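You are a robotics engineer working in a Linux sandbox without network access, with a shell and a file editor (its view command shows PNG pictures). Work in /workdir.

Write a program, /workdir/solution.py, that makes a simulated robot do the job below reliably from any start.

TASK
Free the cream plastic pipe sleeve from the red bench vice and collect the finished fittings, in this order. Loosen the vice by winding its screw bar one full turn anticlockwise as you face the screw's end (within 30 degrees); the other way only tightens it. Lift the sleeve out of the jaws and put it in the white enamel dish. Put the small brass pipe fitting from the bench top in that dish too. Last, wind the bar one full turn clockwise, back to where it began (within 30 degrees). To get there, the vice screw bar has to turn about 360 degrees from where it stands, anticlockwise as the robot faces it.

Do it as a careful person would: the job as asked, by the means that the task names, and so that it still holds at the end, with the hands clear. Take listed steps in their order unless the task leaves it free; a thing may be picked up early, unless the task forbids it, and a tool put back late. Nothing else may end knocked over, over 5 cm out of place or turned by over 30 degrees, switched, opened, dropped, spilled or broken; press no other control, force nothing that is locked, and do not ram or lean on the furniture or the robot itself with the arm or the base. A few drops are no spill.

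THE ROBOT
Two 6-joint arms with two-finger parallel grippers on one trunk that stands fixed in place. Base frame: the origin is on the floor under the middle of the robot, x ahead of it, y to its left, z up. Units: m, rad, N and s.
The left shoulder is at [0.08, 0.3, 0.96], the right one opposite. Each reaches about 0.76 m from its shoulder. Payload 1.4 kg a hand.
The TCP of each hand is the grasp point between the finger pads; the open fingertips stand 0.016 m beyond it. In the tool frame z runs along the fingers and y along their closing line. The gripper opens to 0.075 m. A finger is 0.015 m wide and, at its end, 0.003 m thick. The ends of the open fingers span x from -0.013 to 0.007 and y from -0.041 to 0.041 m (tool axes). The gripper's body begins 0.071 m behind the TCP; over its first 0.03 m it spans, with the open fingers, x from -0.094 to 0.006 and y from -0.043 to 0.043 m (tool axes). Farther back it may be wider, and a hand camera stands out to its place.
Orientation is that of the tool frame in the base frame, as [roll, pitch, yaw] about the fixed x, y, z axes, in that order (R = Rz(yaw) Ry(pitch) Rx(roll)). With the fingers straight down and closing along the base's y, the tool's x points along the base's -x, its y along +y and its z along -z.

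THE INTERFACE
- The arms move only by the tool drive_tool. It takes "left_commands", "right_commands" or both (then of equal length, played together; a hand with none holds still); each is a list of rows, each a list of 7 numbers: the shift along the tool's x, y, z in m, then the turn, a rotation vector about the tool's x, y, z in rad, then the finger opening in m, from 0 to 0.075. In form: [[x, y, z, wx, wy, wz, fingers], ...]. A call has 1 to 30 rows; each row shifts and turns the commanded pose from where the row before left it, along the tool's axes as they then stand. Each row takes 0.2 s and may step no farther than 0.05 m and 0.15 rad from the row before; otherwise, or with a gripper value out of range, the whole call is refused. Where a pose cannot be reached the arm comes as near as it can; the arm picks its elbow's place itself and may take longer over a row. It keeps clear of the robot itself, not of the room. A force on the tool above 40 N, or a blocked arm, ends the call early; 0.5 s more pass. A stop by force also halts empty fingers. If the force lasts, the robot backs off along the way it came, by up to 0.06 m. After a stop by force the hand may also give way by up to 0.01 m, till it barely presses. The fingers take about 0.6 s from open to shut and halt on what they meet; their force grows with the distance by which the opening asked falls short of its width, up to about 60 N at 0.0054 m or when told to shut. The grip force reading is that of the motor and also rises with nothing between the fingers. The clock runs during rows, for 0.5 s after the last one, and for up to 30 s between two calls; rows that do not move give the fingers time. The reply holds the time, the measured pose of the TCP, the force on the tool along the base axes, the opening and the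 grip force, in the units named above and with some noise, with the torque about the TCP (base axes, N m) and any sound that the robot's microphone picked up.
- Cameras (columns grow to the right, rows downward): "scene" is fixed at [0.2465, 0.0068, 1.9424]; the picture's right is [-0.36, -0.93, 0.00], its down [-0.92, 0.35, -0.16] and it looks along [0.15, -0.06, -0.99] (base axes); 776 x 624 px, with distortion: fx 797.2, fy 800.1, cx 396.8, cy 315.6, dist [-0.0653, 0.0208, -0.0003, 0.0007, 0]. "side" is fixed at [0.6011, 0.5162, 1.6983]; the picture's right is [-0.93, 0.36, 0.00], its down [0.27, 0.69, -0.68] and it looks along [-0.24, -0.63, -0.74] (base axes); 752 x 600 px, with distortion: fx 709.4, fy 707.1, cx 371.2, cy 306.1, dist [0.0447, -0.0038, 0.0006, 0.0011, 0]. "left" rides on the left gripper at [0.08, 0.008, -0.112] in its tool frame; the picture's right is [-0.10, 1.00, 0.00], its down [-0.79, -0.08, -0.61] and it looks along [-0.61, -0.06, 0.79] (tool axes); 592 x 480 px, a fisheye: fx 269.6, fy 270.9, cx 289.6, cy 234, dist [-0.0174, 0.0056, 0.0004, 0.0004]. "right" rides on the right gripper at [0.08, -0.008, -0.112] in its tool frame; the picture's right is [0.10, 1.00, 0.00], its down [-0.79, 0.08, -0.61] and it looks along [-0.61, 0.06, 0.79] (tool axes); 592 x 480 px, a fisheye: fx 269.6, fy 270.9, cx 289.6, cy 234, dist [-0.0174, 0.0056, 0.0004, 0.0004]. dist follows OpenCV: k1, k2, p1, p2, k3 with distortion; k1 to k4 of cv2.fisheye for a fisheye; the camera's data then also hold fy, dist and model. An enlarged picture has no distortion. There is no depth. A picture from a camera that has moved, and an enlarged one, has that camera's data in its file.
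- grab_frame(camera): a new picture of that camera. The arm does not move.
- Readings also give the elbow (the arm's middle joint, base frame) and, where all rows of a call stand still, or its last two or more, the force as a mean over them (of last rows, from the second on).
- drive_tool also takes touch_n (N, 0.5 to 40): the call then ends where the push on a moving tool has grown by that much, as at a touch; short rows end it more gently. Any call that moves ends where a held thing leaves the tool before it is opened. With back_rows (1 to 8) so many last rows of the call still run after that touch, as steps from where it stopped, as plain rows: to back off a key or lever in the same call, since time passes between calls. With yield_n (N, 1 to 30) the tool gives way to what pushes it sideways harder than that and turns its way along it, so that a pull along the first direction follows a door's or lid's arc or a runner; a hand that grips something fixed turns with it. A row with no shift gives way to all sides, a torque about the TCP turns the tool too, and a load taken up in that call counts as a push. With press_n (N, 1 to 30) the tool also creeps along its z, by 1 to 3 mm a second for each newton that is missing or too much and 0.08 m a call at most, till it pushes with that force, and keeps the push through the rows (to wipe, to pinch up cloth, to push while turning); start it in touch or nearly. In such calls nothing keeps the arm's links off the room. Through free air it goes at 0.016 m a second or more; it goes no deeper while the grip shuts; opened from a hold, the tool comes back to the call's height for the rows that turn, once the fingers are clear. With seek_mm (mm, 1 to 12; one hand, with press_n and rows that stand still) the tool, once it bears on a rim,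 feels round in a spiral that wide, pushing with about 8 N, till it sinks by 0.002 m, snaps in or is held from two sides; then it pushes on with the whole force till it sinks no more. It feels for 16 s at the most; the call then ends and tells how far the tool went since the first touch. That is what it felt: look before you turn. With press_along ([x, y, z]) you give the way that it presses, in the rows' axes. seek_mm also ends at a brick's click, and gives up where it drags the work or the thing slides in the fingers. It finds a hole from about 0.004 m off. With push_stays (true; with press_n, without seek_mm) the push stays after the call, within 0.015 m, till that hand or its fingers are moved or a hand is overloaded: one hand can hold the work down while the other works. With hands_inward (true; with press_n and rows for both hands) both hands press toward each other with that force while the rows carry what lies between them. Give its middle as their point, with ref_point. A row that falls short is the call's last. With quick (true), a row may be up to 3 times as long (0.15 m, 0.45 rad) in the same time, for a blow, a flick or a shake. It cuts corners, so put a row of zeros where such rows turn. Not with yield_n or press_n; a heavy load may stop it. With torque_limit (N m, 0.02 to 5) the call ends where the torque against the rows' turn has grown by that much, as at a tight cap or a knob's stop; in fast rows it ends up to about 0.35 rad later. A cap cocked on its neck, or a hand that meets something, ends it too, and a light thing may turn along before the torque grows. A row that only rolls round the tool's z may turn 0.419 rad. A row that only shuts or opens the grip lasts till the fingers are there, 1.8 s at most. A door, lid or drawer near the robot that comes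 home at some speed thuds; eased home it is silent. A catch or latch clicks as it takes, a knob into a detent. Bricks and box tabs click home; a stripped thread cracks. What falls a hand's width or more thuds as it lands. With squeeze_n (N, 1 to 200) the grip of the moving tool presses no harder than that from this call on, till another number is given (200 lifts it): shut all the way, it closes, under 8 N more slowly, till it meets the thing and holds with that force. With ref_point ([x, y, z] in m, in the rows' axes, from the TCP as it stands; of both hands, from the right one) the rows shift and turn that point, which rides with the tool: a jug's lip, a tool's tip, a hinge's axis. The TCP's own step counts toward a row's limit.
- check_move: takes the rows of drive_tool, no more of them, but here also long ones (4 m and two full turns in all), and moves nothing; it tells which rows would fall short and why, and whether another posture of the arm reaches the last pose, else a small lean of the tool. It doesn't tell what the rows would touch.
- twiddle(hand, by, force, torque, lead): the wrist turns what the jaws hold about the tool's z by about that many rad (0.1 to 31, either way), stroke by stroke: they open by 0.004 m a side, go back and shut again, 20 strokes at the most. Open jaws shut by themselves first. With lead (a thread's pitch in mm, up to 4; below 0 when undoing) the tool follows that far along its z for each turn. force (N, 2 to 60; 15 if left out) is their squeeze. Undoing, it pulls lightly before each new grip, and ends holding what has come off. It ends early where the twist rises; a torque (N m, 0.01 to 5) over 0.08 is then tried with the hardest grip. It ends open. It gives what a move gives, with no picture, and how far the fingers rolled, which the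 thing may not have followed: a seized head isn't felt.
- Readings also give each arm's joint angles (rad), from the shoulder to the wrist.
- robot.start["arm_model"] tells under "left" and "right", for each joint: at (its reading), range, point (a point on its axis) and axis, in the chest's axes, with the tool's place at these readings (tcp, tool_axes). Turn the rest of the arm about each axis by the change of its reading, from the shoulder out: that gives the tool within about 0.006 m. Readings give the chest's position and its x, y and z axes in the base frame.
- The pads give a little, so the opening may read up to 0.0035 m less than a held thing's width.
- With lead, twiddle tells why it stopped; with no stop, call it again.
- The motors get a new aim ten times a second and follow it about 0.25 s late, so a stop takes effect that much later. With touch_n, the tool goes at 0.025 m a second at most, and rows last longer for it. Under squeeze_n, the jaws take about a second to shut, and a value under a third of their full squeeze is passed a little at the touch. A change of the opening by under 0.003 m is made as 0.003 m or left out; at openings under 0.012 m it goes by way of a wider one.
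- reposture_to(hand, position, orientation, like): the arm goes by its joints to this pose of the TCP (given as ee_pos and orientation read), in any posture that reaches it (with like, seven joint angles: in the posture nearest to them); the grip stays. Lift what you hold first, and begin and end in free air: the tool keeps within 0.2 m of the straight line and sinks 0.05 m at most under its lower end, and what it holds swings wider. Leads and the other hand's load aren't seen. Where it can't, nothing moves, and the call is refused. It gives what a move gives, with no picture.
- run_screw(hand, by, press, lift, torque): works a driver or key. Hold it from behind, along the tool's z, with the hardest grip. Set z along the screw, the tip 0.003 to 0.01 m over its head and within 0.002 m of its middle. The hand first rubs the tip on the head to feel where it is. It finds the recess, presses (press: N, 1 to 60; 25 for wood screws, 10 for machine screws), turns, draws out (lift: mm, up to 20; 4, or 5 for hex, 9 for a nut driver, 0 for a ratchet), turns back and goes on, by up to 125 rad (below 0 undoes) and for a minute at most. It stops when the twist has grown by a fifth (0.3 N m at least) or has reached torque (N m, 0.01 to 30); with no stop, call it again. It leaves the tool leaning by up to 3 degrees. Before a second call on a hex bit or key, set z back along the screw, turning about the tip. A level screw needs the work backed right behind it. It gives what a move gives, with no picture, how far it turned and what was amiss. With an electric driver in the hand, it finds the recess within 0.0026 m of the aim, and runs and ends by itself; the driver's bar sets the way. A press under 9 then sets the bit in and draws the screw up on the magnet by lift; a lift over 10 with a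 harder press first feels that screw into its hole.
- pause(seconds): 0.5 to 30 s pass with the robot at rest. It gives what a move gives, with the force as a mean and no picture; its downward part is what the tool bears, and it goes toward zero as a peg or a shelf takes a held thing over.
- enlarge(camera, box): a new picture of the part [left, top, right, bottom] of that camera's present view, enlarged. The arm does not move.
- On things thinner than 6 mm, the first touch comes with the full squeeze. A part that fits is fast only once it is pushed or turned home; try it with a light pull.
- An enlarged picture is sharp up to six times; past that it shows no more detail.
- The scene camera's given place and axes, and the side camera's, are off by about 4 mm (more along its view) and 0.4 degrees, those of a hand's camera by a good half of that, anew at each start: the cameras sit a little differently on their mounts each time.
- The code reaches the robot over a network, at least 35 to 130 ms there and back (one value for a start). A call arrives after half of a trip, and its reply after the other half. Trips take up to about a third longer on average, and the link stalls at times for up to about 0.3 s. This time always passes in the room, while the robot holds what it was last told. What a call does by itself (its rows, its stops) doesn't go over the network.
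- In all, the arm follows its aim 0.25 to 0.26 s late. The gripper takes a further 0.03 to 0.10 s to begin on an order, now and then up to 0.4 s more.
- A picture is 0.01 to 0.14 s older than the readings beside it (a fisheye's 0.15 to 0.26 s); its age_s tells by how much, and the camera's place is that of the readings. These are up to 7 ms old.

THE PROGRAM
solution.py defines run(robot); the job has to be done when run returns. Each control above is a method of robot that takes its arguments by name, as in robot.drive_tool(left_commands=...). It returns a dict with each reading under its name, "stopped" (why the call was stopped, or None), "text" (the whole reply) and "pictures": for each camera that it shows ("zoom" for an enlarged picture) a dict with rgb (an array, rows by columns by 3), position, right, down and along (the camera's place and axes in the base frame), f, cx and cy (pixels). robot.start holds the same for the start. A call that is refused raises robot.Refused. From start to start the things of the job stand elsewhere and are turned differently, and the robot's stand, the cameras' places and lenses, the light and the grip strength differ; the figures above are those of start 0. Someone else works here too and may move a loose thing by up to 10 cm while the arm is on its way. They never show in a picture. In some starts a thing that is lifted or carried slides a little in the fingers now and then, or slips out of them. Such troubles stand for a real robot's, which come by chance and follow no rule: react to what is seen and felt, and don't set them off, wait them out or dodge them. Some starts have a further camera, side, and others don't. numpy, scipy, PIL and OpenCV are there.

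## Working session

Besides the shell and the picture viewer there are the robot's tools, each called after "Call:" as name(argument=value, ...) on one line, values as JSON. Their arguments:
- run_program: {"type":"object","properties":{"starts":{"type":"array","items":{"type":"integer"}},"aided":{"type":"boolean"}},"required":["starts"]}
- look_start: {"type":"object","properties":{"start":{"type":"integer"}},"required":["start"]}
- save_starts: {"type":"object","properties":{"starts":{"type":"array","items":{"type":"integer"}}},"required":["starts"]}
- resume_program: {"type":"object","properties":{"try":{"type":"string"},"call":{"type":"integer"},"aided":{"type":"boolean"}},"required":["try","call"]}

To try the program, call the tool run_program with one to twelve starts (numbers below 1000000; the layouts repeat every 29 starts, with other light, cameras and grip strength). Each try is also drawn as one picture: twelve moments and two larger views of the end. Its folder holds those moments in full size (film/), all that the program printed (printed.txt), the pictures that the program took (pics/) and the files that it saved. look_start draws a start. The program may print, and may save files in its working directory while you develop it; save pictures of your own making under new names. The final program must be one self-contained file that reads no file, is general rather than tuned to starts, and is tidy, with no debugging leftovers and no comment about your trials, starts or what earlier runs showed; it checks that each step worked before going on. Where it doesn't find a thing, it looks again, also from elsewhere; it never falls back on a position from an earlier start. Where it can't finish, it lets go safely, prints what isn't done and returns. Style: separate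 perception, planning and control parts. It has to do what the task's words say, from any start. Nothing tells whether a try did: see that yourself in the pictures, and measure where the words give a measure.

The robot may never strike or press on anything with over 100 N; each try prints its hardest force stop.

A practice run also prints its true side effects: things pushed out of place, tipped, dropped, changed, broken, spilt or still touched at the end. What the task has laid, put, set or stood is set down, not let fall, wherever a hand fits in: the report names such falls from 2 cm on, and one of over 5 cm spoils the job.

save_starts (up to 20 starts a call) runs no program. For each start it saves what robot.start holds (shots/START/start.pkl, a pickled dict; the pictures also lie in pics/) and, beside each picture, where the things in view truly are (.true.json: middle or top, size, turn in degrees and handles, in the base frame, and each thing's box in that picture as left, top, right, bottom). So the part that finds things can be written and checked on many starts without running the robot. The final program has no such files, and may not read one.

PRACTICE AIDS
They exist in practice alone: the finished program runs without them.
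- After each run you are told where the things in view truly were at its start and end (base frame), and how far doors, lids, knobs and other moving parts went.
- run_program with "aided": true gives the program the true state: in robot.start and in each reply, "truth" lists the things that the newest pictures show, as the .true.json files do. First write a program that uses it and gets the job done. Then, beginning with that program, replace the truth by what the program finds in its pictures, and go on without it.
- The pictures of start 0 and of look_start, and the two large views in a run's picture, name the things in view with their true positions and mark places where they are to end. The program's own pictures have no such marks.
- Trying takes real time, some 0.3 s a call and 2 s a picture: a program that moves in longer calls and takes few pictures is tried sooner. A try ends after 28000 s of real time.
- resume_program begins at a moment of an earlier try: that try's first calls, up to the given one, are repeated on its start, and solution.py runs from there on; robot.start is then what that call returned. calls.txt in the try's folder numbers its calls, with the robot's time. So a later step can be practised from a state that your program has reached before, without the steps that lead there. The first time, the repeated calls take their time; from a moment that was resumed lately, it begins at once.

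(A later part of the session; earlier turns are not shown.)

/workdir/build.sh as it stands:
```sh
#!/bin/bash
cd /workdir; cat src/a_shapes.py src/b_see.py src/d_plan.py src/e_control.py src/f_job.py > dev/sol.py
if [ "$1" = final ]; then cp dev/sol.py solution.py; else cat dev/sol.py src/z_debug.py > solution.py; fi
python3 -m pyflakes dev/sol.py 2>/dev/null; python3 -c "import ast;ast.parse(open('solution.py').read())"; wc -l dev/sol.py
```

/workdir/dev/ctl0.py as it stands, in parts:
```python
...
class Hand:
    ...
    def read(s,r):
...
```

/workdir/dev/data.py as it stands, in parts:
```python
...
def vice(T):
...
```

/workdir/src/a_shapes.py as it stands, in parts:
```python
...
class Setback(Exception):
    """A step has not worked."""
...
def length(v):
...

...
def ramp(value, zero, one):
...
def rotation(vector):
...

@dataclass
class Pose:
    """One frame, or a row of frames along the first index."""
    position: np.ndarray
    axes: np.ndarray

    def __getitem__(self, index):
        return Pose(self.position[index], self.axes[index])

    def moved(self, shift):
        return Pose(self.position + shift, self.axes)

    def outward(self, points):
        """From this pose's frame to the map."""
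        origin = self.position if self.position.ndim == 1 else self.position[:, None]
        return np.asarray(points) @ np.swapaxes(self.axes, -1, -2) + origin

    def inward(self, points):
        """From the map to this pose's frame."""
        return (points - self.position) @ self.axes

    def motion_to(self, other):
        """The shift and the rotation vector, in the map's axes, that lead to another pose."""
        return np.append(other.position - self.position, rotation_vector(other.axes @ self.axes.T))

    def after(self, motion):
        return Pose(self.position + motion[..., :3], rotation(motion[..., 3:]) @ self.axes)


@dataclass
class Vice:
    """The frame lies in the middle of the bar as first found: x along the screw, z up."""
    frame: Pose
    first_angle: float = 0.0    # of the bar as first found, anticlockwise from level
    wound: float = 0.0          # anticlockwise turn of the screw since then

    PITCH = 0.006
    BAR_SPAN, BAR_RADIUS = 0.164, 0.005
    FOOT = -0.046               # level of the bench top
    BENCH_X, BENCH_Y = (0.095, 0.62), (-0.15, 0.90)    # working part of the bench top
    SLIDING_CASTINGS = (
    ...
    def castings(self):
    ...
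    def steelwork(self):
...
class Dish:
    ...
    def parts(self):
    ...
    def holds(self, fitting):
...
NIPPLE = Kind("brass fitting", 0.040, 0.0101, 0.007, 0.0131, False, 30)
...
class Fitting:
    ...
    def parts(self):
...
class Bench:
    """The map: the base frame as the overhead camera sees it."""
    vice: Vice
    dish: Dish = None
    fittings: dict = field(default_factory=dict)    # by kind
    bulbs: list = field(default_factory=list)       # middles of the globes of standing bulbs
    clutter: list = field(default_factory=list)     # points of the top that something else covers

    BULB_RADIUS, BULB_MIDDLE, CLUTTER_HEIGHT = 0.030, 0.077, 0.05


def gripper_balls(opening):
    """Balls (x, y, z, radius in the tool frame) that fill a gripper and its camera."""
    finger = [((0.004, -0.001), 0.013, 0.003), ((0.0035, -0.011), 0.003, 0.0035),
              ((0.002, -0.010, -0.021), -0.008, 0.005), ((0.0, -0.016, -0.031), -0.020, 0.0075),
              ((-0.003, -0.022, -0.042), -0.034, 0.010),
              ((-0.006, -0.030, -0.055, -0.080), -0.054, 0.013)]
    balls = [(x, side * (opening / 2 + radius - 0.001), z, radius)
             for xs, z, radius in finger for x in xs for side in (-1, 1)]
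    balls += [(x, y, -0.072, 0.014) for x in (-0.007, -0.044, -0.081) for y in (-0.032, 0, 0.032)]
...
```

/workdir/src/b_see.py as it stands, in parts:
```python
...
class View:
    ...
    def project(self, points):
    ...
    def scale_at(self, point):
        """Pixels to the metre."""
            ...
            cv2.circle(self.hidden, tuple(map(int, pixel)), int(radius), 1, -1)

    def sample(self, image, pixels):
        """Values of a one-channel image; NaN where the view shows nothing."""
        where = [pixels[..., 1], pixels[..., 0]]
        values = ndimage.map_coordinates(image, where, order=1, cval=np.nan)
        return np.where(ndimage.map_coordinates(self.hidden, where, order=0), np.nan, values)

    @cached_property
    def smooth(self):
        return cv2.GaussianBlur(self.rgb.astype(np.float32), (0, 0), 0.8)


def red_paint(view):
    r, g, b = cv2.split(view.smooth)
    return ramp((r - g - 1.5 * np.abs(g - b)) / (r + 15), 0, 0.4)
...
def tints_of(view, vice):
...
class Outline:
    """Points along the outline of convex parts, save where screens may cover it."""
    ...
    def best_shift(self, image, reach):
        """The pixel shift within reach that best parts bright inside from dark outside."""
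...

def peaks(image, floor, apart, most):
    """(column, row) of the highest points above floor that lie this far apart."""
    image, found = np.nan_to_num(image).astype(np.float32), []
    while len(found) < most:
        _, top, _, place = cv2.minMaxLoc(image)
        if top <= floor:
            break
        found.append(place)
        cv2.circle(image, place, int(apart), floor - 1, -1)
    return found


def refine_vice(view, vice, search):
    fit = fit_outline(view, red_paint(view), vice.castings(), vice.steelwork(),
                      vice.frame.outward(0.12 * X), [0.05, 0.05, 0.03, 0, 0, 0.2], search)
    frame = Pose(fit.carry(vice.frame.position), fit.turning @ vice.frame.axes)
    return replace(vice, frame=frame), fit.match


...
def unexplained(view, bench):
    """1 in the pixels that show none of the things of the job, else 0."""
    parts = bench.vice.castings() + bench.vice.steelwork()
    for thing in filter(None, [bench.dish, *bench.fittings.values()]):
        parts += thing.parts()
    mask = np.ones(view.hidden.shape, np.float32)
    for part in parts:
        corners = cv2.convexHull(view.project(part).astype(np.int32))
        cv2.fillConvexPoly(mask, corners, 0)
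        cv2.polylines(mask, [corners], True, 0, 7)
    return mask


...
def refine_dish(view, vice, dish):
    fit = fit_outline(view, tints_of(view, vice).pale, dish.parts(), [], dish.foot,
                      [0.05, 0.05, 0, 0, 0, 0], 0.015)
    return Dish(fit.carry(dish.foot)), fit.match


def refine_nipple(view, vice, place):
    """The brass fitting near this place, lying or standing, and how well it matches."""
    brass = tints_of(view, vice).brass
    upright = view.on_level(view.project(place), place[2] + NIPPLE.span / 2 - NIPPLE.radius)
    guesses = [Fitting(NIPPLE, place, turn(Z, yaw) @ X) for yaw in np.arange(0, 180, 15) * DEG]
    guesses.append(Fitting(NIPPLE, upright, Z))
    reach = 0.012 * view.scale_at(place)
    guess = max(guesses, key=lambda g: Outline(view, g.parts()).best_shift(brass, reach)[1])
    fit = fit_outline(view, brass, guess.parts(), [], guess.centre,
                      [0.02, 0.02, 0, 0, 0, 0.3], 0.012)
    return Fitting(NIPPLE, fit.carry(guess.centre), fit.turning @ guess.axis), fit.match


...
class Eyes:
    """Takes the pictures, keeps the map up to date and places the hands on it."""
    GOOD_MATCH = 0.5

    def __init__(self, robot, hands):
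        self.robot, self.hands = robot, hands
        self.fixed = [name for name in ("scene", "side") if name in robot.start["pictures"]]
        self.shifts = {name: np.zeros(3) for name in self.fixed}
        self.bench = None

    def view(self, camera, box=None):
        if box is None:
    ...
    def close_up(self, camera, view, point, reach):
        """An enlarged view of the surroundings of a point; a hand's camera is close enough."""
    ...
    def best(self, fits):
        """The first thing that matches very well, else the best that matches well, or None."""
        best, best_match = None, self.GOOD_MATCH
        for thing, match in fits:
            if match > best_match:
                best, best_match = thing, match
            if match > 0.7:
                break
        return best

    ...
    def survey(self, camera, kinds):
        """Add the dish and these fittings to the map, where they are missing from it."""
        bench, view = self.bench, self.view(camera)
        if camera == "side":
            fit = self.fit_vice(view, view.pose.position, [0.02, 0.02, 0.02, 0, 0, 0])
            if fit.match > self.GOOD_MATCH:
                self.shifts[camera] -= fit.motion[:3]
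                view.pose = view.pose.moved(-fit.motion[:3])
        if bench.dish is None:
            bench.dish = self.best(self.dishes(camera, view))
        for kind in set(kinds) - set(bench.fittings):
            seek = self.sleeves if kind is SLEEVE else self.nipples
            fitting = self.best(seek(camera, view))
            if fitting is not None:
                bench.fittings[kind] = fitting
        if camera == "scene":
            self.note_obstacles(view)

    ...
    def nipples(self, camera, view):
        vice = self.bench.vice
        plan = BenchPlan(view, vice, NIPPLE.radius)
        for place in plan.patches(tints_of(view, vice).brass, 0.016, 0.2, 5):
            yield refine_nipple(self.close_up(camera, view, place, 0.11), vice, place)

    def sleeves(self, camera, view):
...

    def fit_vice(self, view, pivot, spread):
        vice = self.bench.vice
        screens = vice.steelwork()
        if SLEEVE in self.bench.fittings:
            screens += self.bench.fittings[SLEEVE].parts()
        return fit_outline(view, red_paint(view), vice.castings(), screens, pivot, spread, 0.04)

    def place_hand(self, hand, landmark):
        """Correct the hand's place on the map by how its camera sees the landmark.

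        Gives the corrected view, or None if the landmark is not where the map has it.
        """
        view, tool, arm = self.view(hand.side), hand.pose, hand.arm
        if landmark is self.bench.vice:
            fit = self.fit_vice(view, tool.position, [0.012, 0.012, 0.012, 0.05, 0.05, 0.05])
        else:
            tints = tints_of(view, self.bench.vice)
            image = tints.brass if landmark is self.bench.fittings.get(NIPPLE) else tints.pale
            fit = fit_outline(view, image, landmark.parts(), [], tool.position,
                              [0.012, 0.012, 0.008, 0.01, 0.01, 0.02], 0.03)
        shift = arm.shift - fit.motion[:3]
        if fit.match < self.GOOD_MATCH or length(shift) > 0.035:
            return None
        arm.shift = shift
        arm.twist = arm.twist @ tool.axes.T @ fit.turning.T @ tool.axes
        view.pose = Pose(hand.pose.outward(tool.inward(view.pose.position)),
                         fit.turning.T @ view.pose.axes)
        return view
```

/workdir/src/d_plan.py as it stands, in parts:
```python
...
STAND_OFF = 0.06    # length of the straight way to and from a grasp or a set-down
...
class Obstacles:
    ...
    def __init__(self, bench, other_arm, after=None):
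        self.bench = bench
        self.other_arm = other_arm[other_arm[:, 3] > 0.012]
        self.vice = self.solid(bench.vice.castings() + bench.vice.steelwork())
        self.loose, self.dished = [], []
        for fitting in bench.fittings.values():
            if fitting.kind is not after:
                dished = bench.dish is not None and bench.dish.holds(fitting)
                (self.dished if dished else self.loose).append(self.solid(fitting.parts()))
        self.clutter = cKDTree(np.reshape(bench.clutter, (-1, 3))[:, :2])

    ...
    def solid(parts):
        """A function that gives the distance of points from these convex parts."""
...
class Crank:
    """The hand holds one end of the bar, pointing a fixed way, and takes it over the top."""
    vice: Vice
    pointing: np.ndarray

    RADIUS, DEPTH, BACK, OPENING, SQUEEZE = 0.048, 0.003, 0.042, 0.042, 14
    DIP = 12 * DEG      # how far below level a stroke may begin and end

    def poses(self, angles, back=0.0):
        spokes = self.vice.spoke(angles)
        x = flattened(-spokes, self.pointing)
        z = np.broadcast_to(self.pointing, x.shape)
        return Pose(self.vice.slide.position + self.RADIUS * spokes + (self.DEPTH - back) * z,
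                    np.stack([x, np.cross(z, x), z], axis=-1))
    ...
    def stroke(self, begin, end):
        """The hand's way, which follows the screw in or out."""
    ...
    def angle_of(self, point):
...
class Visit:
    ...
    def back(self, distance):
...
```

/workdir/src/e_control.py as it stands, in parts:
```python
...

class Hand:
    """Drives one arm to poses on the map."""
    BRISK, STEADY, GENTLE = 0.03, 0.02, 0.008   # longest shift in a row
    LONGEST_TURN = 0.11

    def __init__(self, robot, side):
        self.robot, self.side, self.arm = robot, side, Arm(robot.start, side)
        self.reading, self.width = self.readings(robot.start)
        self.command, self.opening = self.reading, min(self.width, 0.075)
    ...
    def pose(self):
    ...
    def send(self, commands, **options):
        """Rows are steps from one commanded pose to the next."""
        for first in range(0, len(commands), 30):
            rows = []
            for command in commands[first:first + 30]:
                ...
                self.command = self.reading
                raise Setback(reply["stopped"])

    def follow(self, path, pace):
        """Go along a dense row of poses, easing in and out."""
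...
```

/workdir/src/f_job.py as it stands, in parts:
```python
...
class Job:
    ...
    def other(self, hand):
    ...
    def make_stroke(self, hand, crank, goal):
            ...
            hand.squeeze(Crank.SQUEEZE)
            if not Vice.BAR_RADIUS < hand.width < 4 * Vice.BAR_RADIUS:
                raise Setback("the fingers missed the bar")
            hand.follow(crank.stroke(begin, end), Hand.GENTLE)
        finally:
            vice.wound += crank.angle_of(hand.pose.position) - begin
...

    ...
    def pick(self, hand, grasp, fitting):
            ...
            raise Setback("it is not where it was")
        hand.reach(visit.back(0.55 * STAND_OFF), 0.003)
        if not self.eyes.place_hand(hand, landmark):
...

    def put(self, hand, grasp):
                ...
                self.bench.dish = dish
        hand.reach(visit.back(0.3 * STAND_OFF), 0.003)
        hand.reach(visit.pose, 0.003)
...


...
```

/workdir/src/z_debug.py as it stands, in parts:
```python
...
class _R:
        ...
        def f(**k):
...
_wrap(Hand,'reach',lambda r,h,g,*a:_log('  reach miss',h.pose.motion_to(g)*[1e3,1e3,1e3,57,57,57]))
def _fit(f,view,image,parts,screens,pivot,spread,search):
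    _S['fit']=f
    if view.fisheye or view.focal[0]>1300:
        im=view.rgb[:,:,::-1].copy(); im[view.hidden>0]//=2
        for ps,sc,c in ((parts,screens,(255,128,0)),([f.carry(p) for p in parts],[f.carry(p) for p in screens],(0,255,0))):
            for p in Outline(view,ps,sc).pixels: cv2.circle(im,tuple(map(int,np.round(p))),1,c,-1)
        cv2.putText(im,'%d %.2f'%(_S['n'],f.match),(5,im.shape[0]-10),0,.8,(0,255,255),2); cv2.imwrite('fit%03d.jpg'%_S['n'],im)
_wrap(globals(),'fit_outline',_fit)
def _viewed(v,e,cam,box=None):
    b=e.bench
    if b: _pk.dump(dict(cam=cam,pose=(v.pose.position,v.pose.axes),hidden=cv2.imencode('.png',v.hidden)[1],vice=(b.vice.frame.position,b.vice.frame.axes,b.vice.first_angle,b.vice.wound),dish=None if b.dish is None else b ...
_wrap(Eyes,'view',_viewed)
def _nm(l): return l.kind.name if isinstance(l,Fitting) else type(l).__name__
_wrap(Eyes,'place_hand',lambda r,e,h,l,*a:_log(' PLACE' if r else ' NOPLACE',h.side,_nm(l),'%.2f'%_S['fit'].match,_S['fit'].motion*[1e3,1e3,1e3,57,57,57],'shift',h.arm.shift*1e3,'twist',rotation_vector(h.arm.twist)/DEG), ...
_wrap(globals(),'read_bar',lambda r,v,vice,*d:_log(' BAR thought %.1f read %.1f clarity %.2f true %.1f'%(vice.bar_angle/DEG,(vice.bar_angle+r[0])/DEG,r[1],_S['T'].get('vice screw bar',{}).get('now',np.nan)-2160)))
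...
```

View /workdir/v/a.png

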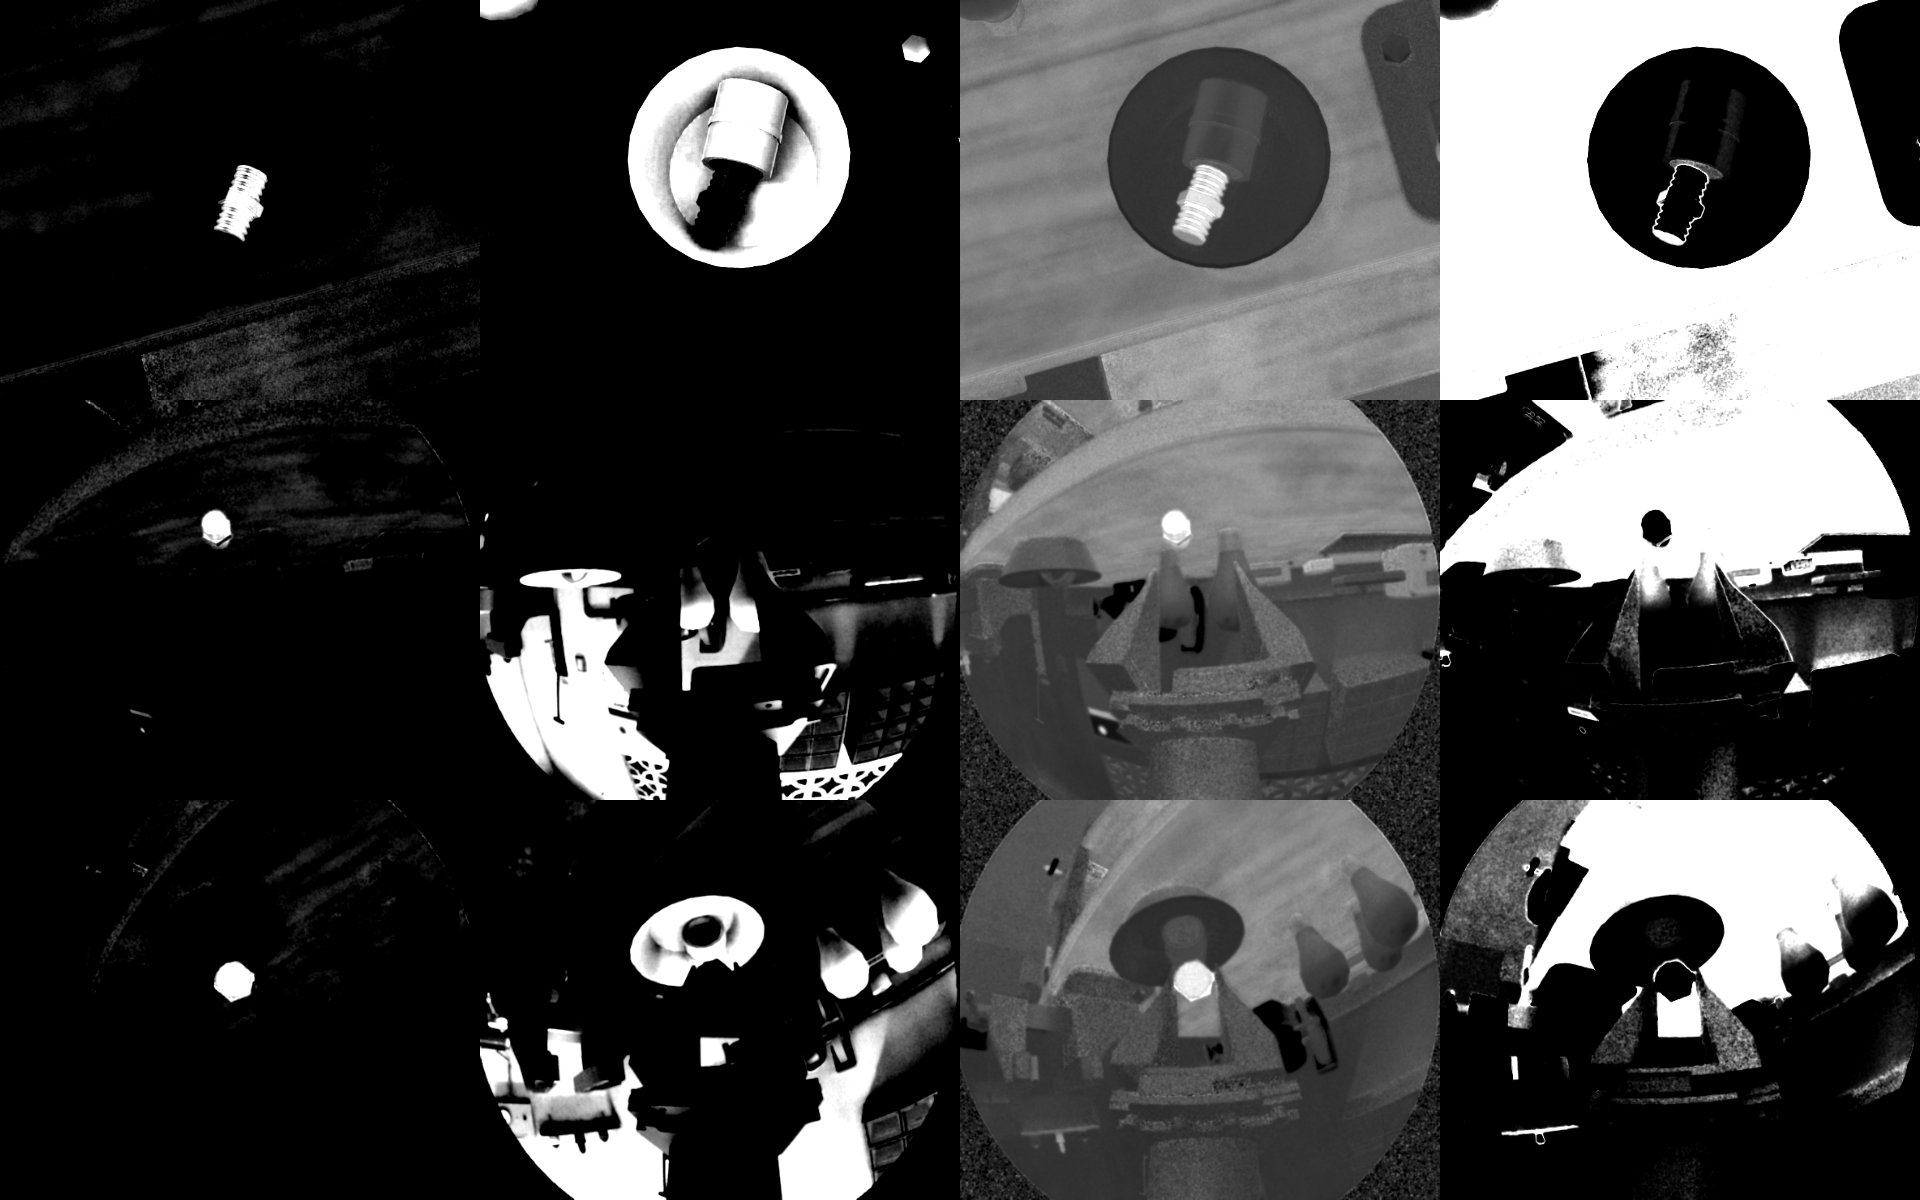

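```bash
cd /workdir/src && python3 - <<'E'
def sub(s,a,b,n=1):
    assert s.count(a)>=1,a
    return s.replace(a,b)
s=open('b_see.py').read()
s=sub(s,'''    @cached_property
    def wood(self):''','''    @cached_property
    def whitish(self):
        """Pale, or as colourless as a white thing in the shade."""
        return np.maximum(self.pale, 0.7 * ramp(self.yellower, -0.04, -0.2))

    @cached_property
    def wood(self):''')
a=s.index('@dataclass\nclass Fit:'); b=s.index('def peaks(')
s=s[:a]+'''@dataclass
class Fit:
    """A turn about a pivot, then a shift; match is the share of an outline that was found."""
    pivot: np.ndarray
    motion: np.ndarray
    covariance: np.ndarray = None
    match: float = 0.0

    @classmethod
    def expected(cls, pivot, shifts, turns):
        """No motion, give or take these three shifts and three turns."""
        return cls(pivot, np.zeros(6), np.diag(np.maximum([*shifts, *turns], 1e-5) ** 2))

    @property
    def turning(self):
        return rotation(self.motion[3:])

    def carry(self, points):
        return (points - self.pivot) @ self.turning.T + self.pivot + self.motion[:3]


def fit_outline(view, image, parts, screens, prior, search):
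    """Move a shape till its outline lies on the edge of a bright patch in the image.

    prior is what is known of that motion so far; search is how far to the side to look.
    """
    fit, pivot = replace(prior), prior.pivot
    stiffness = np.linalg.inv(prior.covariance)
    scale = view.scale_at(np.vstack(parts).mean(axis=0))
    tolerance = max(1.5, 0.001 * scale)

    def outline_now():
        return Outline(view, [fit.carry(p) for p in parts], [fit.carry(p) for p in screens])

    shift, _ = outline_now().best_shift(image, search * scale)
    for reach in np.round(tolerance * np.array([7, 5, 4, 3, 2, 2])):
        outline = outline_now()
        edges, found, seen = outline.edges(image, reach, shift)
        if found.sum() < 10:
            return replace(prior, match=0.0)
        points = (outline.points[found] - pivot - fit.motion[:3]) @ fit.turning + pivot
        edges, normals, shift = edges[found], outline.normals[found], 0

        def misses(motion):
            return np.sum((view.project(Fit(pivot, motion).carry(points)) - edges) * normals, 1)

        for _ in range(5):
            miss = misses(fit.motion)
            slopes = np.array([misses(fit.motion + 1e-5 * e) - miss for e in np.eye(6)]) / 1e-5
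            width = max(reach / 4, 1.5 * np.median(np.abs(miss)))
            weights = 12 / len(miss) / (width ** 2 + miss ** 2)
            pull = slopes @ (weights * miss) + stiffness @ (fit.motion - prior.motion)
            fit.covariance = np.linalg.inv((slopes * weights) @ slopes.T + stiffness)
            fit.motion = fit.motion - fit.covariance @ pull
        close = np.abs(misses(fit.motion)) < tolerance
        fit.match = close.sum() / max(seen.sum(), 0.5 * len(seen))
    change = fit.motion - prior.motion
    return fit if change @ stiffness @ change < 25 else replace(prior, match=0.0)


'''+s[b:]
s=sub(s,'''    fit = fit_outline(view, red_paint(view), vice.castings(), vice.steelwork(),
                      vice.frame.outward(0.12 * X), [0.05, 0.05, 0.03, 0, 0, 0.2], search)
''','''    prior = Fit.expected(vice.frame.outward(0.12 * X), [0.05, 0.05, 0.03], [0, 0, 0.2])
    fit = fit_outline(view, red_paint(view), vice.castings(), vice.steelwork(), prior, search)
''')
s=sub(s,'''    fit = fit_outline(view, tints_of(view, vice).pale, dish.parts(), [], dish.foot,
                      [0.05, 0.05, 0, 0, 0, 0], 0.015)
''','''    prior = Fit.expected(dish.foot, [0.05, 0.05, 0.008 * view.fisheye], [0, 0, 0])
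    fit = fit_outline(view, tints_of(view, vice).pale, dish.parts(), [], prior, 0.025)
''')
s=sub(s,'''    fit = fit_outline(view, brass, guess.parts(), [], guess.centre,
                      [0.02, 0.02, 0, 0, 0, 0.3], 0.012)
''','''    prior = Fit.expected(guess.centre, [0.02, 0.02, 0], [0, 0, 0.3])
    fit = fit_outline(view, brass, guess.parts(), [], prior, 0.012)
''')
s=sub(s,'''            fit = self.fit_vice(view, view.pose.position, [0.02, 0.02, 0.02, 0, 0, 0])
''','''            fit = self.fit(view, bench.vice, Fit.expected(view.pose.position, [0.02] * 3, [0] * 3))
''')
s=sub(s,'''            yield refine_nipple(self.close_up(camera, view, place, 0.11), vice, place)
''','''            fitting, match = refine_nipple(self.close_up(camera, view, place, 0.11), vice, place)
            yield fitting, 1.0 if self.bench.in_dish(fitting) else match
''')
a=s.index('    def fit_vice(self'); b=s.index('        arm.shift = shift\n')
s=s[:a]+'''    def fit(self, view, thing, prior):
        """How a thing of the map has to move to lie where this view shows it."""
        bench = self.bench
        if view.pose.inward(bench.middle_of(thing))[2] < 0.03:
            return replace(prior, match=0.0)
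        if thing is bench.vice:
            screens = [part for other in bench.loose_things() for part in other.parts()]
            return fit_outline(view, red_paint(view), thing.castings(),
                               thing.steelwork() + screens, prior, 0.04)
        tints = tints_of(view, bench.vice)
        image = tints.brass if thing is bench.fittings.get(NIPPLE) else tints.whitish
        return fit_outline(view, image, thing.parts(), [], prior, 0.03)

    def place_hand(self, hand, target):
        """Correct the hand's place on the map by how its camera sees the target and landmarks.

        Gives the corrected view, or None if the target is not where the map has it.
        """
        view, tool, arm, bench = self.view(hand.side), hand.pose, hand.arm, self.bench
        prior = vague = Fit.expected(tool.position, [0.008] * 3, [0.04] * 3)
        for landmark in (bench.vice, bench.dish):
            if landmark is target:
                break
            fit = self.fit(view, landmark, prior)
            if fit.match > self.SURE_MATCH:
                prior = replace(fit, covariance=fit.covariance + 0.05 * vague.covariance)
        fit = self.fit(view, target, prior)
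        if fit.match < self.GOOD_MATCH and prior is not vague:
            fit = self.fit(view, target, replace(vague, covariance=0.2 * vague.covariance))
        shift = arm.shift - fit.motion[:3]
        if fit.match < self.GOOD_MATCH or length(shift) > 0.04:
            return None
'''+s[b:]
s=sub(s,"    GOOD_MATCH = 0.5\n","    GOOD_MATCH, SURE_MATCH = 0.5, 0.65\n")
s=sub(s,"if match > 0.7:","if match > self.SURE_MATCH:")
s=sub(s,"for thing in filter(None, [bench.dish, *bench.fittings.values()]):","for thing in bench.loose_things():")
open('b_see.py','w').write(s)

s=open('a_shapes.py').read()
s=sub(s,'''CLUTTER_HEIGHT = 0.030, 0.077, 0.05
''','''CLUTTER_HEIGHT = 0.030, 0.077, 0.05

    def loose_things(self):
        return [thing for thing in (self.dish, *self.fittings.values()) if thing is not None]

    def middle_of(self, thing):
        return np.vstack(thing.castings() if thing is self.vice else thing.parts()).mean(axis=0)

    def in_dish(self, fitting):
        return self.dish is not None and self.dish.holds(fitting)
''')
open('a_shapes.py','w').write(s)

s=open('d_plan.py').read()
s=sub(s,'''                dished = bench.dish is not None and bench.dish.holds(fitting)
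                (self.dished if dished else self.loose).append(self.solid(fitting.parts()))
''','''                group = self.dished if bench.in_dish(fitting) else self.loose
                group.append(self.solid(fitting.parts()))
''')
s=sub(s,"= 0.048, 0.003, 0.042, 0.042, 14","= 0.057, -0.002, 0.038, 0.042, 14")
open('d_plan.py','w').write(s)

s=open('e_control.py').read()
s=sub(s,'''                raise Setback(reply["stopped"])''','''                raise (Slip if "left the tool" in reply["stopped"] else Setback)(reply["stopped"])''')
s=sub(s,'class Hand:','''class Slip(Setback):
    """The fingers have closed further on what they held."""


class Hand:''')
open('e_control.py','w').write(s)

s=open('f_job.py').read()
s=sub(s,'''            if not Vice.BAR_RADIUS < hand.width < 4 * Vice.BAR_RADIUS:
                raise Setback("the fingers missed the bar")
            hand.follow(crank.stroke(begin, end), Hand.GENTLE)
''','''            angle = begin
            for _ in range(4):
                if not Vice.BAR_RADIUS < hand.width < 4 * Vice.BAR_RADIUS:
                    raise Setback("the bar is not in the fingers")
                try:
                    hand.follow(crank.stroke(angle, end), Hand.GENTLE)
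                    break
                except Slip:
                    angle = crank.angle_of(hand.pose.position)
''')
s=sub(s,"hand.reach(visit.back(0.3 * STAND_OFF), 0.003)","hand.reach(visit.back(0.3 * STAND_OFF), 0.008)")
s=sub(s,"hand.reach(visit.back(0.55 * STAND_OFF), 0.003)","hand.reach(visit.back(0.5 * STAND_OFF), 0.008)")
open('f_job.py','w').write(s)

s=open('z_debug.py').read()
s=sub(s,"def _fit(f,view,image,parts,screens,pivot,spread,search):\n    _S['fit']=f\n","def _fit(f,view,image,parts,screens,prior,search):\n    _S['fit']=f; _S.setdefault('ms',[]).append('%.2f'%f.match)\n")
s=sub(s,"im=view.rgb[:,:,::-1].copy(); im[view.hidden>0]//=2","\n        if not hasattr(view,'im'): view.im=view.rgb[:,:,::-1].copy(); view.im[view.hidden>0]//=2\n        im=view.im")
s=sub(s,"cv2.putText(im,'%d %.2f'%(_S['n'],f.match)","cv2.putText(im,'%d'%_S['n']")
s=sub(s,"'%.2f'%_S['fit'].match,","'/'.join(_S['ms']),")
s=sub(s,"_S.update(lm=_nm(l))","_S.update(lm=_nm(l),ms=[])")
s=sub(s,"dict(cam=cam,","dict(cam=cam,zoom=box is not None,png=cv2.imencode('.png',v.rgb)[1],focal=v.focal,centre=v.centre,dist=v.dist,fisheye=v.fisheye,")
open('z_debug.py','w').write(s)
E
cd ..; ./build.sh; cat > lg.sh <<'E'
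#!/bin/bash
# usage: lg.sh run pattern
for d in /workdir/runs/$1*; do echo "-- $(basename $d)"; grep -E "$2" $d/log.txt | sed -E 's/ +/ /g; s/\[ /[/g' | cut -c1-${3:-170}; done
E
chmod +x lg.sh
```

```text
1501 dev/sol.py
```

Call:
run_program(starts=[1,2,3,8,25,36], aided=true)

```text
start 1: the program ran to its end; ended at 12 s after 8 calls; force stops 0; side effects: none; picture: runs/010_start1/film.png
truly, at the start (base frame, m): vice screw bar middle [0.376, -0.161, 0.942], turned to 2160.0 degrees (shut 0.0, open 200.0); pvc sleeve middle [0.468, -0.169, 1.032], turned -5.0 degrees; enamel dish middle [0.548, -0.033, 0.914], turned -120.0 degrees; brass nipple middle [0.553, 0.294, 0.91], turned 35.0 degrees; vice jaw middle [0.451, -0.167, 0.966], slid to 0.036 (shut 0.0, open 0.08); pipe coupling middle [0.625, 0.493, 0.914], turned -5.0 degrees; compressor switch middle [0.547, -0.502, 0.707], turned to -0.0 degrees (shut 0.0, open 44.0); pipe coupling middle [0.634, 0.551, 0.914], turned -5.0 degrees; compressor relief valve middle [0.542, -0.562, 0.699], slid to -0.0 (shut 0.0, open 0.003); water pump pliers middle [0.727, 0.359, 0.742], turned -5.0 degrees; pliers drawer middle [0.735, 0.359, 0.748], slid to 0.0 (shut 0.0, open 0.3); light bulb middle [0.747, 0.177, 0.949], turned -5.0 degrees; pipe coupling middle [0.644, 0.606, 0.914], turned -5.0 degrees; blown light bulb middle [0.783, 0.083, 0.949], turned -5.0 degrees
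truly, at the end (base frame, m): vice screw bar middle [0.376, -0.161, 0.942], turned to 2160.0 degrees (shut 0.0, open 200.0); pvc sleeve middle [0.468, -0.169, 1.032], turned -5.0 degrees; enamel dish middle [0.548, -0.033, 0.914], turned -120.0 degrees; brass nipple middle [0.553, 0.294, 0.91], turned 35.0 degrees; vice jaw middle [0.451, -0.167, 0.966], slid to 0.036 (shut 0.0, open 0.08)
truly, parts that move: vice screw bar turns from 0 (shut) to 200 (open) degrees: 2160 at the start, 2160 to 2160 on the way, 2160 at the end; vice jaw slides from 0 (shut) to 80 (open) mm: 36 at the start, 36 to 36 on the way, 36 at the end; compressor switch turns from 0 (shut) to 44 (open) degrees: -0 at the start, -0 to -0 on the way, -0 at the end; compressor relief valve slides from 0 (shut) to 3 (open) mm: -0 at the start, -0 to -0 on the way, -0 at the end; pliers drawer slides from 0 (shut) to 300 (open) mm: 0 at the start, 0 to 0 on the way, 0 at the end
Not done: find the vice, loosen the vice, put the sleeve in the dish, put the brass fitting in the dish, wind the bar back, take the hands clear (the bench top is not in view).

start 2: the program ran to its end; ended at 229 s after 118 calls; force stops 0; side effects: none; picture: runs/010_start2/film.png
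truly, at the start (base frame, m): vice screw bar middle [0.525, -0.19, 0.955], turned to 2160.0 degrees (shut 0.0, open 200.0); pvc sleeve middle [0.617, -0.198, 1.046], turned -5.0 degrees; enamel dish middle [0.696, 0.068, 0.928], turned -101.0 degrees; brass nipple middle [0.681, 0.238, 0.923], turned 11.0 degrees; vice jaw middle [0.6, -0.196, 0.979], slid to 0.036 (shut 0.0, open 0.08); pipe coupling middle [0.766, 0.466, 0.927], turned -5.0 degrees; compressor switch middle [0.7, -0.53, 0.721], turned to -0.0 degrees (shut 0.0, open 44.0); pipe coupling middle [0.774, 0.524, 0.927], turned -5.0 degrees
truly, at the end (base frame, m): vice screw bar middle [0.525, -0.19, 0.955], turned to 2163.1 degrees (shut 0.0, open 200.0); pvc sleeve middle [0.706, 0.057, 0.936], turned 21.0 degrees; enamel dish middle [0.696, 0.068, 0.928], turned -101.0 degrees; brass nipple middle [0.694, 0.095, 0.927], turned 7.0 degrees; vice jaw middle [0.6, -0.196, 0.979], slid to 0.0361 (shut 0.0, open 0.08)
truly, parts that move: vice screw bar turns from 0 (shut) to 200 (open) degrees: 2160 at the start, 2160 to 2516.8 on the way, 2163.1 at the end; vice jaw slides from 0 (shut) to 80 (open) mm: 36 at the start, 36 to 41.9 on the way, 36.1 at the end; compressor switch turns from 0 (shut) to 44 (open) degrees: -0 at the start, -0 to -0 on the way, -0 at the end; pliers drawer slides from 0 (shut) to 300 (open) mm: 0 at the start, 0 to 0 on the way, 0 at the end; bench grinder switch turns from -7 (shut) to 7 (open) degrees: -7 at the start, -7 to -7 on the way, -7 at the end; pipe welder switch turns from 0 (shut) to 44 (open) degrees: -0 at the start, -0 to -0 on the way, -0 at the end

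start 3: the program ran to its end; ended at 452 s after 195 calls; force stops 0; side effects: none; picture: runs/010_start3/film.png
truly, at the start (base frame, m): vice screw bar middle [0.373, -0.241, 0.955], turned to 2160.0 degrees (shut 0.0, open 200.0); pvc sleeve middle [0.465, -0.243, 1.045], turned -1.0 degrees; enamel dish middle [0.684, -0.18, 0.927], turned -55.0 degrees; brass nipple middle [0.505, 0.272, 0.923], turned 143.0 degrees; vice jaw middle [0.448, -0.243, 0.979], slid to 0.036 (shut 0.0, open 0.08); pipe coupling middle [0.573, 0.429, 0.927], turned -1.0 degrees; pipe coupling middle [0.577, 0.488, 0.927], turned -1.0 degrees; light bulb middle [0.624, 0.125, 0.962], turned -1.0 degrees; water pump pliers middle [0.685, 0.303, 0.755], turned -1.0 degrees; pipe coupling middle [0.583, 0.543, 0.927], turned -1.0 degrees; pliers drawer middle [0.692, 0.303, 0.761], slid to 0.0 (shut 0.0, open 0.3); compressor relief valve middle [0.568, -0.63, 0.712], slid to -0.0 (shut 0.0, open 0.003); light bulb middle [0.714, 0.123, 0.962], turned -1.0 degrees; pipe welder switch middle [0.686, 0.534, 0.96], turned to -0.0 degrees (shut 0.0, open 44.0); blown light bulb middle [0.667, 0.034, 0.962], turned -1.0 degrees; cross screwdriver middle [0.55, 0.706, 0.924], turned 79.0 degrees
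truly, at the end (base frame, m): vice screw bar middle [0.367, -0.241, 0.955], turned to 2519.3 degrees (shut 0.0, open 200.0); pvc sleeve middle [0.691, -0.178, 0.93], turned 36.0 degrees; enamel dish middle [0.685, -0.181, 0.927], turned -55.0 degrees; brass nipple middle [0.583, -0.145, 0.923], turned 162.0 degrees; vice jaw middle [0.442, -0.242, 0.979], slid to 0.042 (shut 0.0, open 0.08); pipe coupling middle [0.573, 0.429, 0.927], turned -1.0 degrees; pipe coupling middle [0.577, 0.488, 0.927], turned -1.0 degrees; light bulb middle [0.624, 0.125, 0.962], turned -1.0 degrees; pipe coupling middle [0.583, 0.543, 0.927], turned -1.0 degrees
truly, parts that move: vice screw bar turns from 0 (shut) to 200 (open) degrees: 2160 at the start, 2160 to 2519.3 on the way, 2519.3 at the end; vice jaw slides from 0 (shut) to 80 (open) mm: 36 at the start, 36 to 42 on the way, 42 at the end; pliers drawer slides from 0 (shut) to 300 (open) mm: 0 at the start, 0 to 0 on the way, 0 at the end; compressor relief valve slides from 0 (shut) to 3 (open) mm: -0 at the start, -0 to -0 on the way, -0 at the end; pipe welder switch turns from 0 (shut) to 44 (open) degrees: -0 at the start, -0 to -0 on the way, -0 at the end; compressor switch turns from 0 (shut) to 44 (open) degrees: -0 at the start, -0 to -0 on the way, -0 at the end; bench grinder switch turns from -7 (shut) to 7 (open) degrees: -7 at the start, -7 to -7 on the way, -7 at the end; bench grinder wheels turns from 0 (shut) to 180 (open) degrees: 0 at the start, 0 to 0 on the way, 0 at the end
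Collecting the brass fitting: it is not where it was.
Collecting the brass fitting: it is not where it was.
Not done: put the brass fitting in the dish, wind the bar back, take the hands clear (the brass fitting did not reach the dish).

start 8: the program ran to its end; ended at 225 s after 116 calls; force stops 0; side effects: none; picture: runs/010_start8/film.png
truly, at the start (base frame, m): vice screw bar middle [0.415, 0.116, 0.95], turned to 2160.0 degrees (shut 0.0, open 200.0); pvc sleeve middle [0.484, 0.176, 1.04], turned 41.0 degrees; enamel dish middle [0.609, 0.408, 0.922], turned -71.0 degrees; brass nipple middle [0.429, 0.602, 0.918], turned 153.0 degrees; light bulb middle [0.477, 0.661, 0.957], turned 41.0 degrees; pipe coupling middle [0.114, 0.747, 0.922], turned 41.0 degrees; blown light bulb middle [0.57, 0.622, 0.957], turned 41.0 degrees; vice jaw middle [0.471, 0.165, 0.974], slid to 0.036 (shut 0.0, open 0.08); pipe coupling middle [0.078, 0.794, 0.922], turned 41.0 degrees; pliers drawer middle [0.287, 0.734, 0.756], slid to 0.0 (shut 0.0, open 0.3); light bulb middle [0.545, 0.72, 0.957], turned 41.0 degrees; pipe coupling middle [0.046, 0.839, 0.922], turned 41.0 degrees
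truly, at the end (base frame, m): vice screw bar middle [0.415, 0.116, 0.95], turned to 2163.9 degrees (shut 0.0, open 200.0); pvc sleeve middle [0.624, 0.422, 0.926], turned -48.0 degrees; enamel dish middle [0.609, 0.408, 0.922], turned -71.0 degrees; brass nipple middle [0.602, 0.397, 0.922], turned 130.0 degrees; vice jaw middle [0.471, 0.165, 0.974], slid to 0.0361 (shut 0.0, open 0.08); light bulb middle [0.477, 0.661, 0.957], turned 41.0 degrees; blown light bulb middle [0.57, 0.622, 0.957], turned 41.0 degrees
truly, parts that move: vice screw bar turns from 0 (shut) to 200 (open) degrees: 2160 at the start, 2159.9 to 2511.9 on the way, 2163.9 at the end; vice jaw slides from 0 (shut) to 80 (open) mm: 36 at the start, 36 to 41.9 on the way, 36.1 at the end; pliers drawer slides from 0 (shut) to 300 (open) mm: 0 at the start, 0 to 0 on the way, 0 at the end; compressor switch turns from 0 (shut) to 44 (open) degrees: -0 at the start, -0 to -0 on the way, -0 at the end; bench grinder switch turns from -7 (shut) to 7 (open) degrees: -7 at the start, -7 to -7 on the way, -7 at the end; bench grinder wheels turns from 0 (shut) to 180 (open) degrees: 0 at the start, 0 to 0 on the way, 0 at the end; lamp tester button slides from 0 (shut) to 3 (open) mm: -0 at the start, -0 to -0 on the way, -0 at the end; pipe welder switch turns from 0 (shut) to 44 (open) degrees: -0 at the start, -0 to -0 on the way, -0 at the end

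start 25: the program ran to its end; ended at 222 s after 112 calls; force stops 0; side effects: none; picture: runs/010_start25/film.png
truly, at the start (base frame, m): vice screw bar middle [0.37, -0.137, 0.942], turned to 2160.0 degrees (shut 0.0, open 200.0); pvc sleeve middle [0.462, -0.139, 1.032], turned -2.0 degrees; enamel dish middle [0.656, 0.005, 0.914], turned -150.0 degrees; brass nipple middle [0.516, 0.348, 0.91], turned -83.0 degrees; vice jaw middle [0.445, -0.138, 0.966], slid to 0.036 (shut 0.0, open 0.08); light bulb middle [0.678, 0.311, 0.949], turned -1.0 degrees; pipe coupling middle [0.576, 0.532, 0.914], turned -1.0 degrees; compressor switch middle [0.563, -0.466, 0.707], turned to -0.0 degrees (shut 0.0, open 44.0); water pump pliers middle [0.687, 0.405, 0.742], turned -1.0 degrees; compressor relief valve middle [0.561, -0.527, 0.699], slid to -0.0 (shut 0.0, open 0.003); pipe coupling middle [0.581, 0.59, 0.914], turned -1.0 degrees; pliers drawer middle [0.694, 0.405, 0.748], slid to 0.0 (shut 0.0, open 0.3); blown light bulb middle [0.721, 0.219, 0.949], turned -1.0 degrees; light bulb middle [0.768, 0.308, 0.949], turned -1.0 degrees; pipe coupling middle [0.587, 0.646, 0.914], turned -1.0 degrees; pipe welder switch middle [0.691, 0.635, 0.947], turned to -0.0 degrees (shut 0.0, open 44.0)
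truly, at the end (base frame, m): vice screw bar middle [0.37, -0.137, 0.942], turned to 2164.4 degrees (shut 0.0, open 200.0); pvc sleeve middle [0.68, 0.005, 0.918], turned 16.0 degrees; enamel dish middle [0.657, 0.005, 0.914], turned -150.0 degrees; brass nipple middle [0.641, 0.002, 0.913], turned -98.0 degrees; vice jaw middle [0.445, -0.138, 0.966], slid to 0.0361 (shut 0.0, open 0.08); pipe coupling middle [0.576, 0.532, 0.914], turned -1.0 degrees; light bulb middle [0.678, 0.311, 0.949], turned -1.0 degrees
truly, parts that move: vice screw bar turns from 0 (shut) to 200 (open) degrees: 2160 at the start, 2159.4 to 2519.5 on the way, 2164.4 at the end; vice jaw slides from 0 (shut) to 80 (open) mm: 36 at the start, 36 to 42 on the way, 36.1 at the end; compressor switch turns from 0 (shut) to 44 (open) degrees: -0 at the start, -0 to -0 on the way, -0 at the end; compressor relief valve slides from 0 (shut) to 3 (open) mm: -0 at the start, -0 to -0 on the way, -0 at the end; pliers drawer slides from 0 (shut) to 300 (open) mm: 0 at the start, 0 to 0 on the way, 0 at the end; pipe welder switch turns from 0 (shut) to 44 (open) degrees: -0 at the start, -0 to -0 on the way, -0 at the end; bench grinder switch turns from -7 (shut) to 7 (open) degrees: -7 at the start, -7 to -7 on the way, -7 at the end; bench grinder wheels turns from 0 (shut) to 180 (open) degrees: 0 at the start, 0 to 0 on the way, 0 at the end

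start 36: the program ran to its end; ended at 269 s after 138 calls; force stops 0; side effects: none; picture: runs/010_start36/film.png
truly, at the start (base frame, m): vice screw bar middle [0.391, -0.233, 0.943], turned to 2160.0 degrees (shut 0.0, open 200.0); pvc sleeve middle [0.483, -0.23, 1.033], turned 2.0 degrees; enamel dish middle [0.577, -0.065, 0.915], turned 38.0 degrees; brass nipple middle [0.707, 0.064, 0.911], turned 111.0 degrees; vice jaw middle [0.466, -0.23, 0.967], slid to 0.036 (shut 0.0, open 0.08); pipe coupling middle [0.557, 0.447, 0.915], turned 2.0 degrees; pipe coupling middle [0.559, 0.505, 0.915], turned 2.0 degrees; water pump pliers middle [0.675, 0.326, 0.743], turned 2.0 degrees; pipe coupling middle [0.562, 0.561, 0.915], turned 2.0 degrees; pliers drawer middle [0.683, 0.327, 0.749], slid to 0.0 (shut 0.0, open 0.3); compressor switch middle [0.603, -0.551, 0.708], turned to -0.0 degrees (shut 0.0, open 44.0); pliers middle [0.672, 0.419, 0.743], turned 2.0 degrees; compressor relief valve middle [0.605, -0.611, 0.7], slid to -0.0 (shut 0.0, open 0.003); pipe welder switch middle [0.666, 0.556, 0.948], turned to -0.0 degrees (shut 0.0, open 44.0); light bulb middle [0.749, 0.149, 0.95], turned 2.0 degrees; cross screwdriver middle [0.521, 0.722, 0.913], turned 82.0 degrees
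truly, at the end (base frame, m): vice screw bar middle [0.391, -0.233, 0.943], turned to 2162.5 degrees (shut 0.0, open 200.0); pvc sleeve middle [0.591, -0.081, 0.919], turned 42.0 degrees; enamel dish middle [0.578, -0.066, 0.915], turned 39.0 degrees; brass nipple middle [0.564, -0.054, 0.914], turned 52.0 degrees; vice jaw middle [0.466, -0.23, 0.967], slid to 0.036 (shut 0.0, open 0.08); pipe coupling middle [0.557, 0.447, 0.915], turned 2.0 degrees; pipe coupling middle [0.559, 0.505, 0.915], turned 2.0 degrees; pipe coupling middle [0.562, 0.561, 0.915], turned 2.0 degrees
truly, parts that move: vice screw bar turns from 0 (shut) to 200 (open) degrees: 2160 at the start, 2160 to 2514.8 on the way, 2162.5 at the end; vice jaw slides from 0 (shut) to 80 (open) mm: 36 at the start, 36 to 41.9 on the way, 36 at the end; pliers drawer slides from 0 (shut) to 300 (open) mm: 0 at the start, 0 to 0 on the way, 0 at the end; compressor switch turns from 0 (shut) to 44 (open) degrees: -0 at the start, -0 to -0 on the way, -0 at the end; compressor relief valve slides from 0 (shut) to 3 (open) mm: -0 at the start, -0 to -0 on the way, -0 at the end; pipe welder switch turns from 0 (shut) to 44 (open) degrees: -0 at the start, -0 to -0 on the way, -0 at the end; bench grinder switch turns from -7 (shut) to 7 (open) degrees: -7 at the start, -7 to -7 on the way, -7 at the end; bench grinder wheels turns from 0 (shut) to 180 (open) degrees: 0 at the start, 0 to 0 on the way, 0 at the end
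Collecting the brass fitting: it is not where it was.
```

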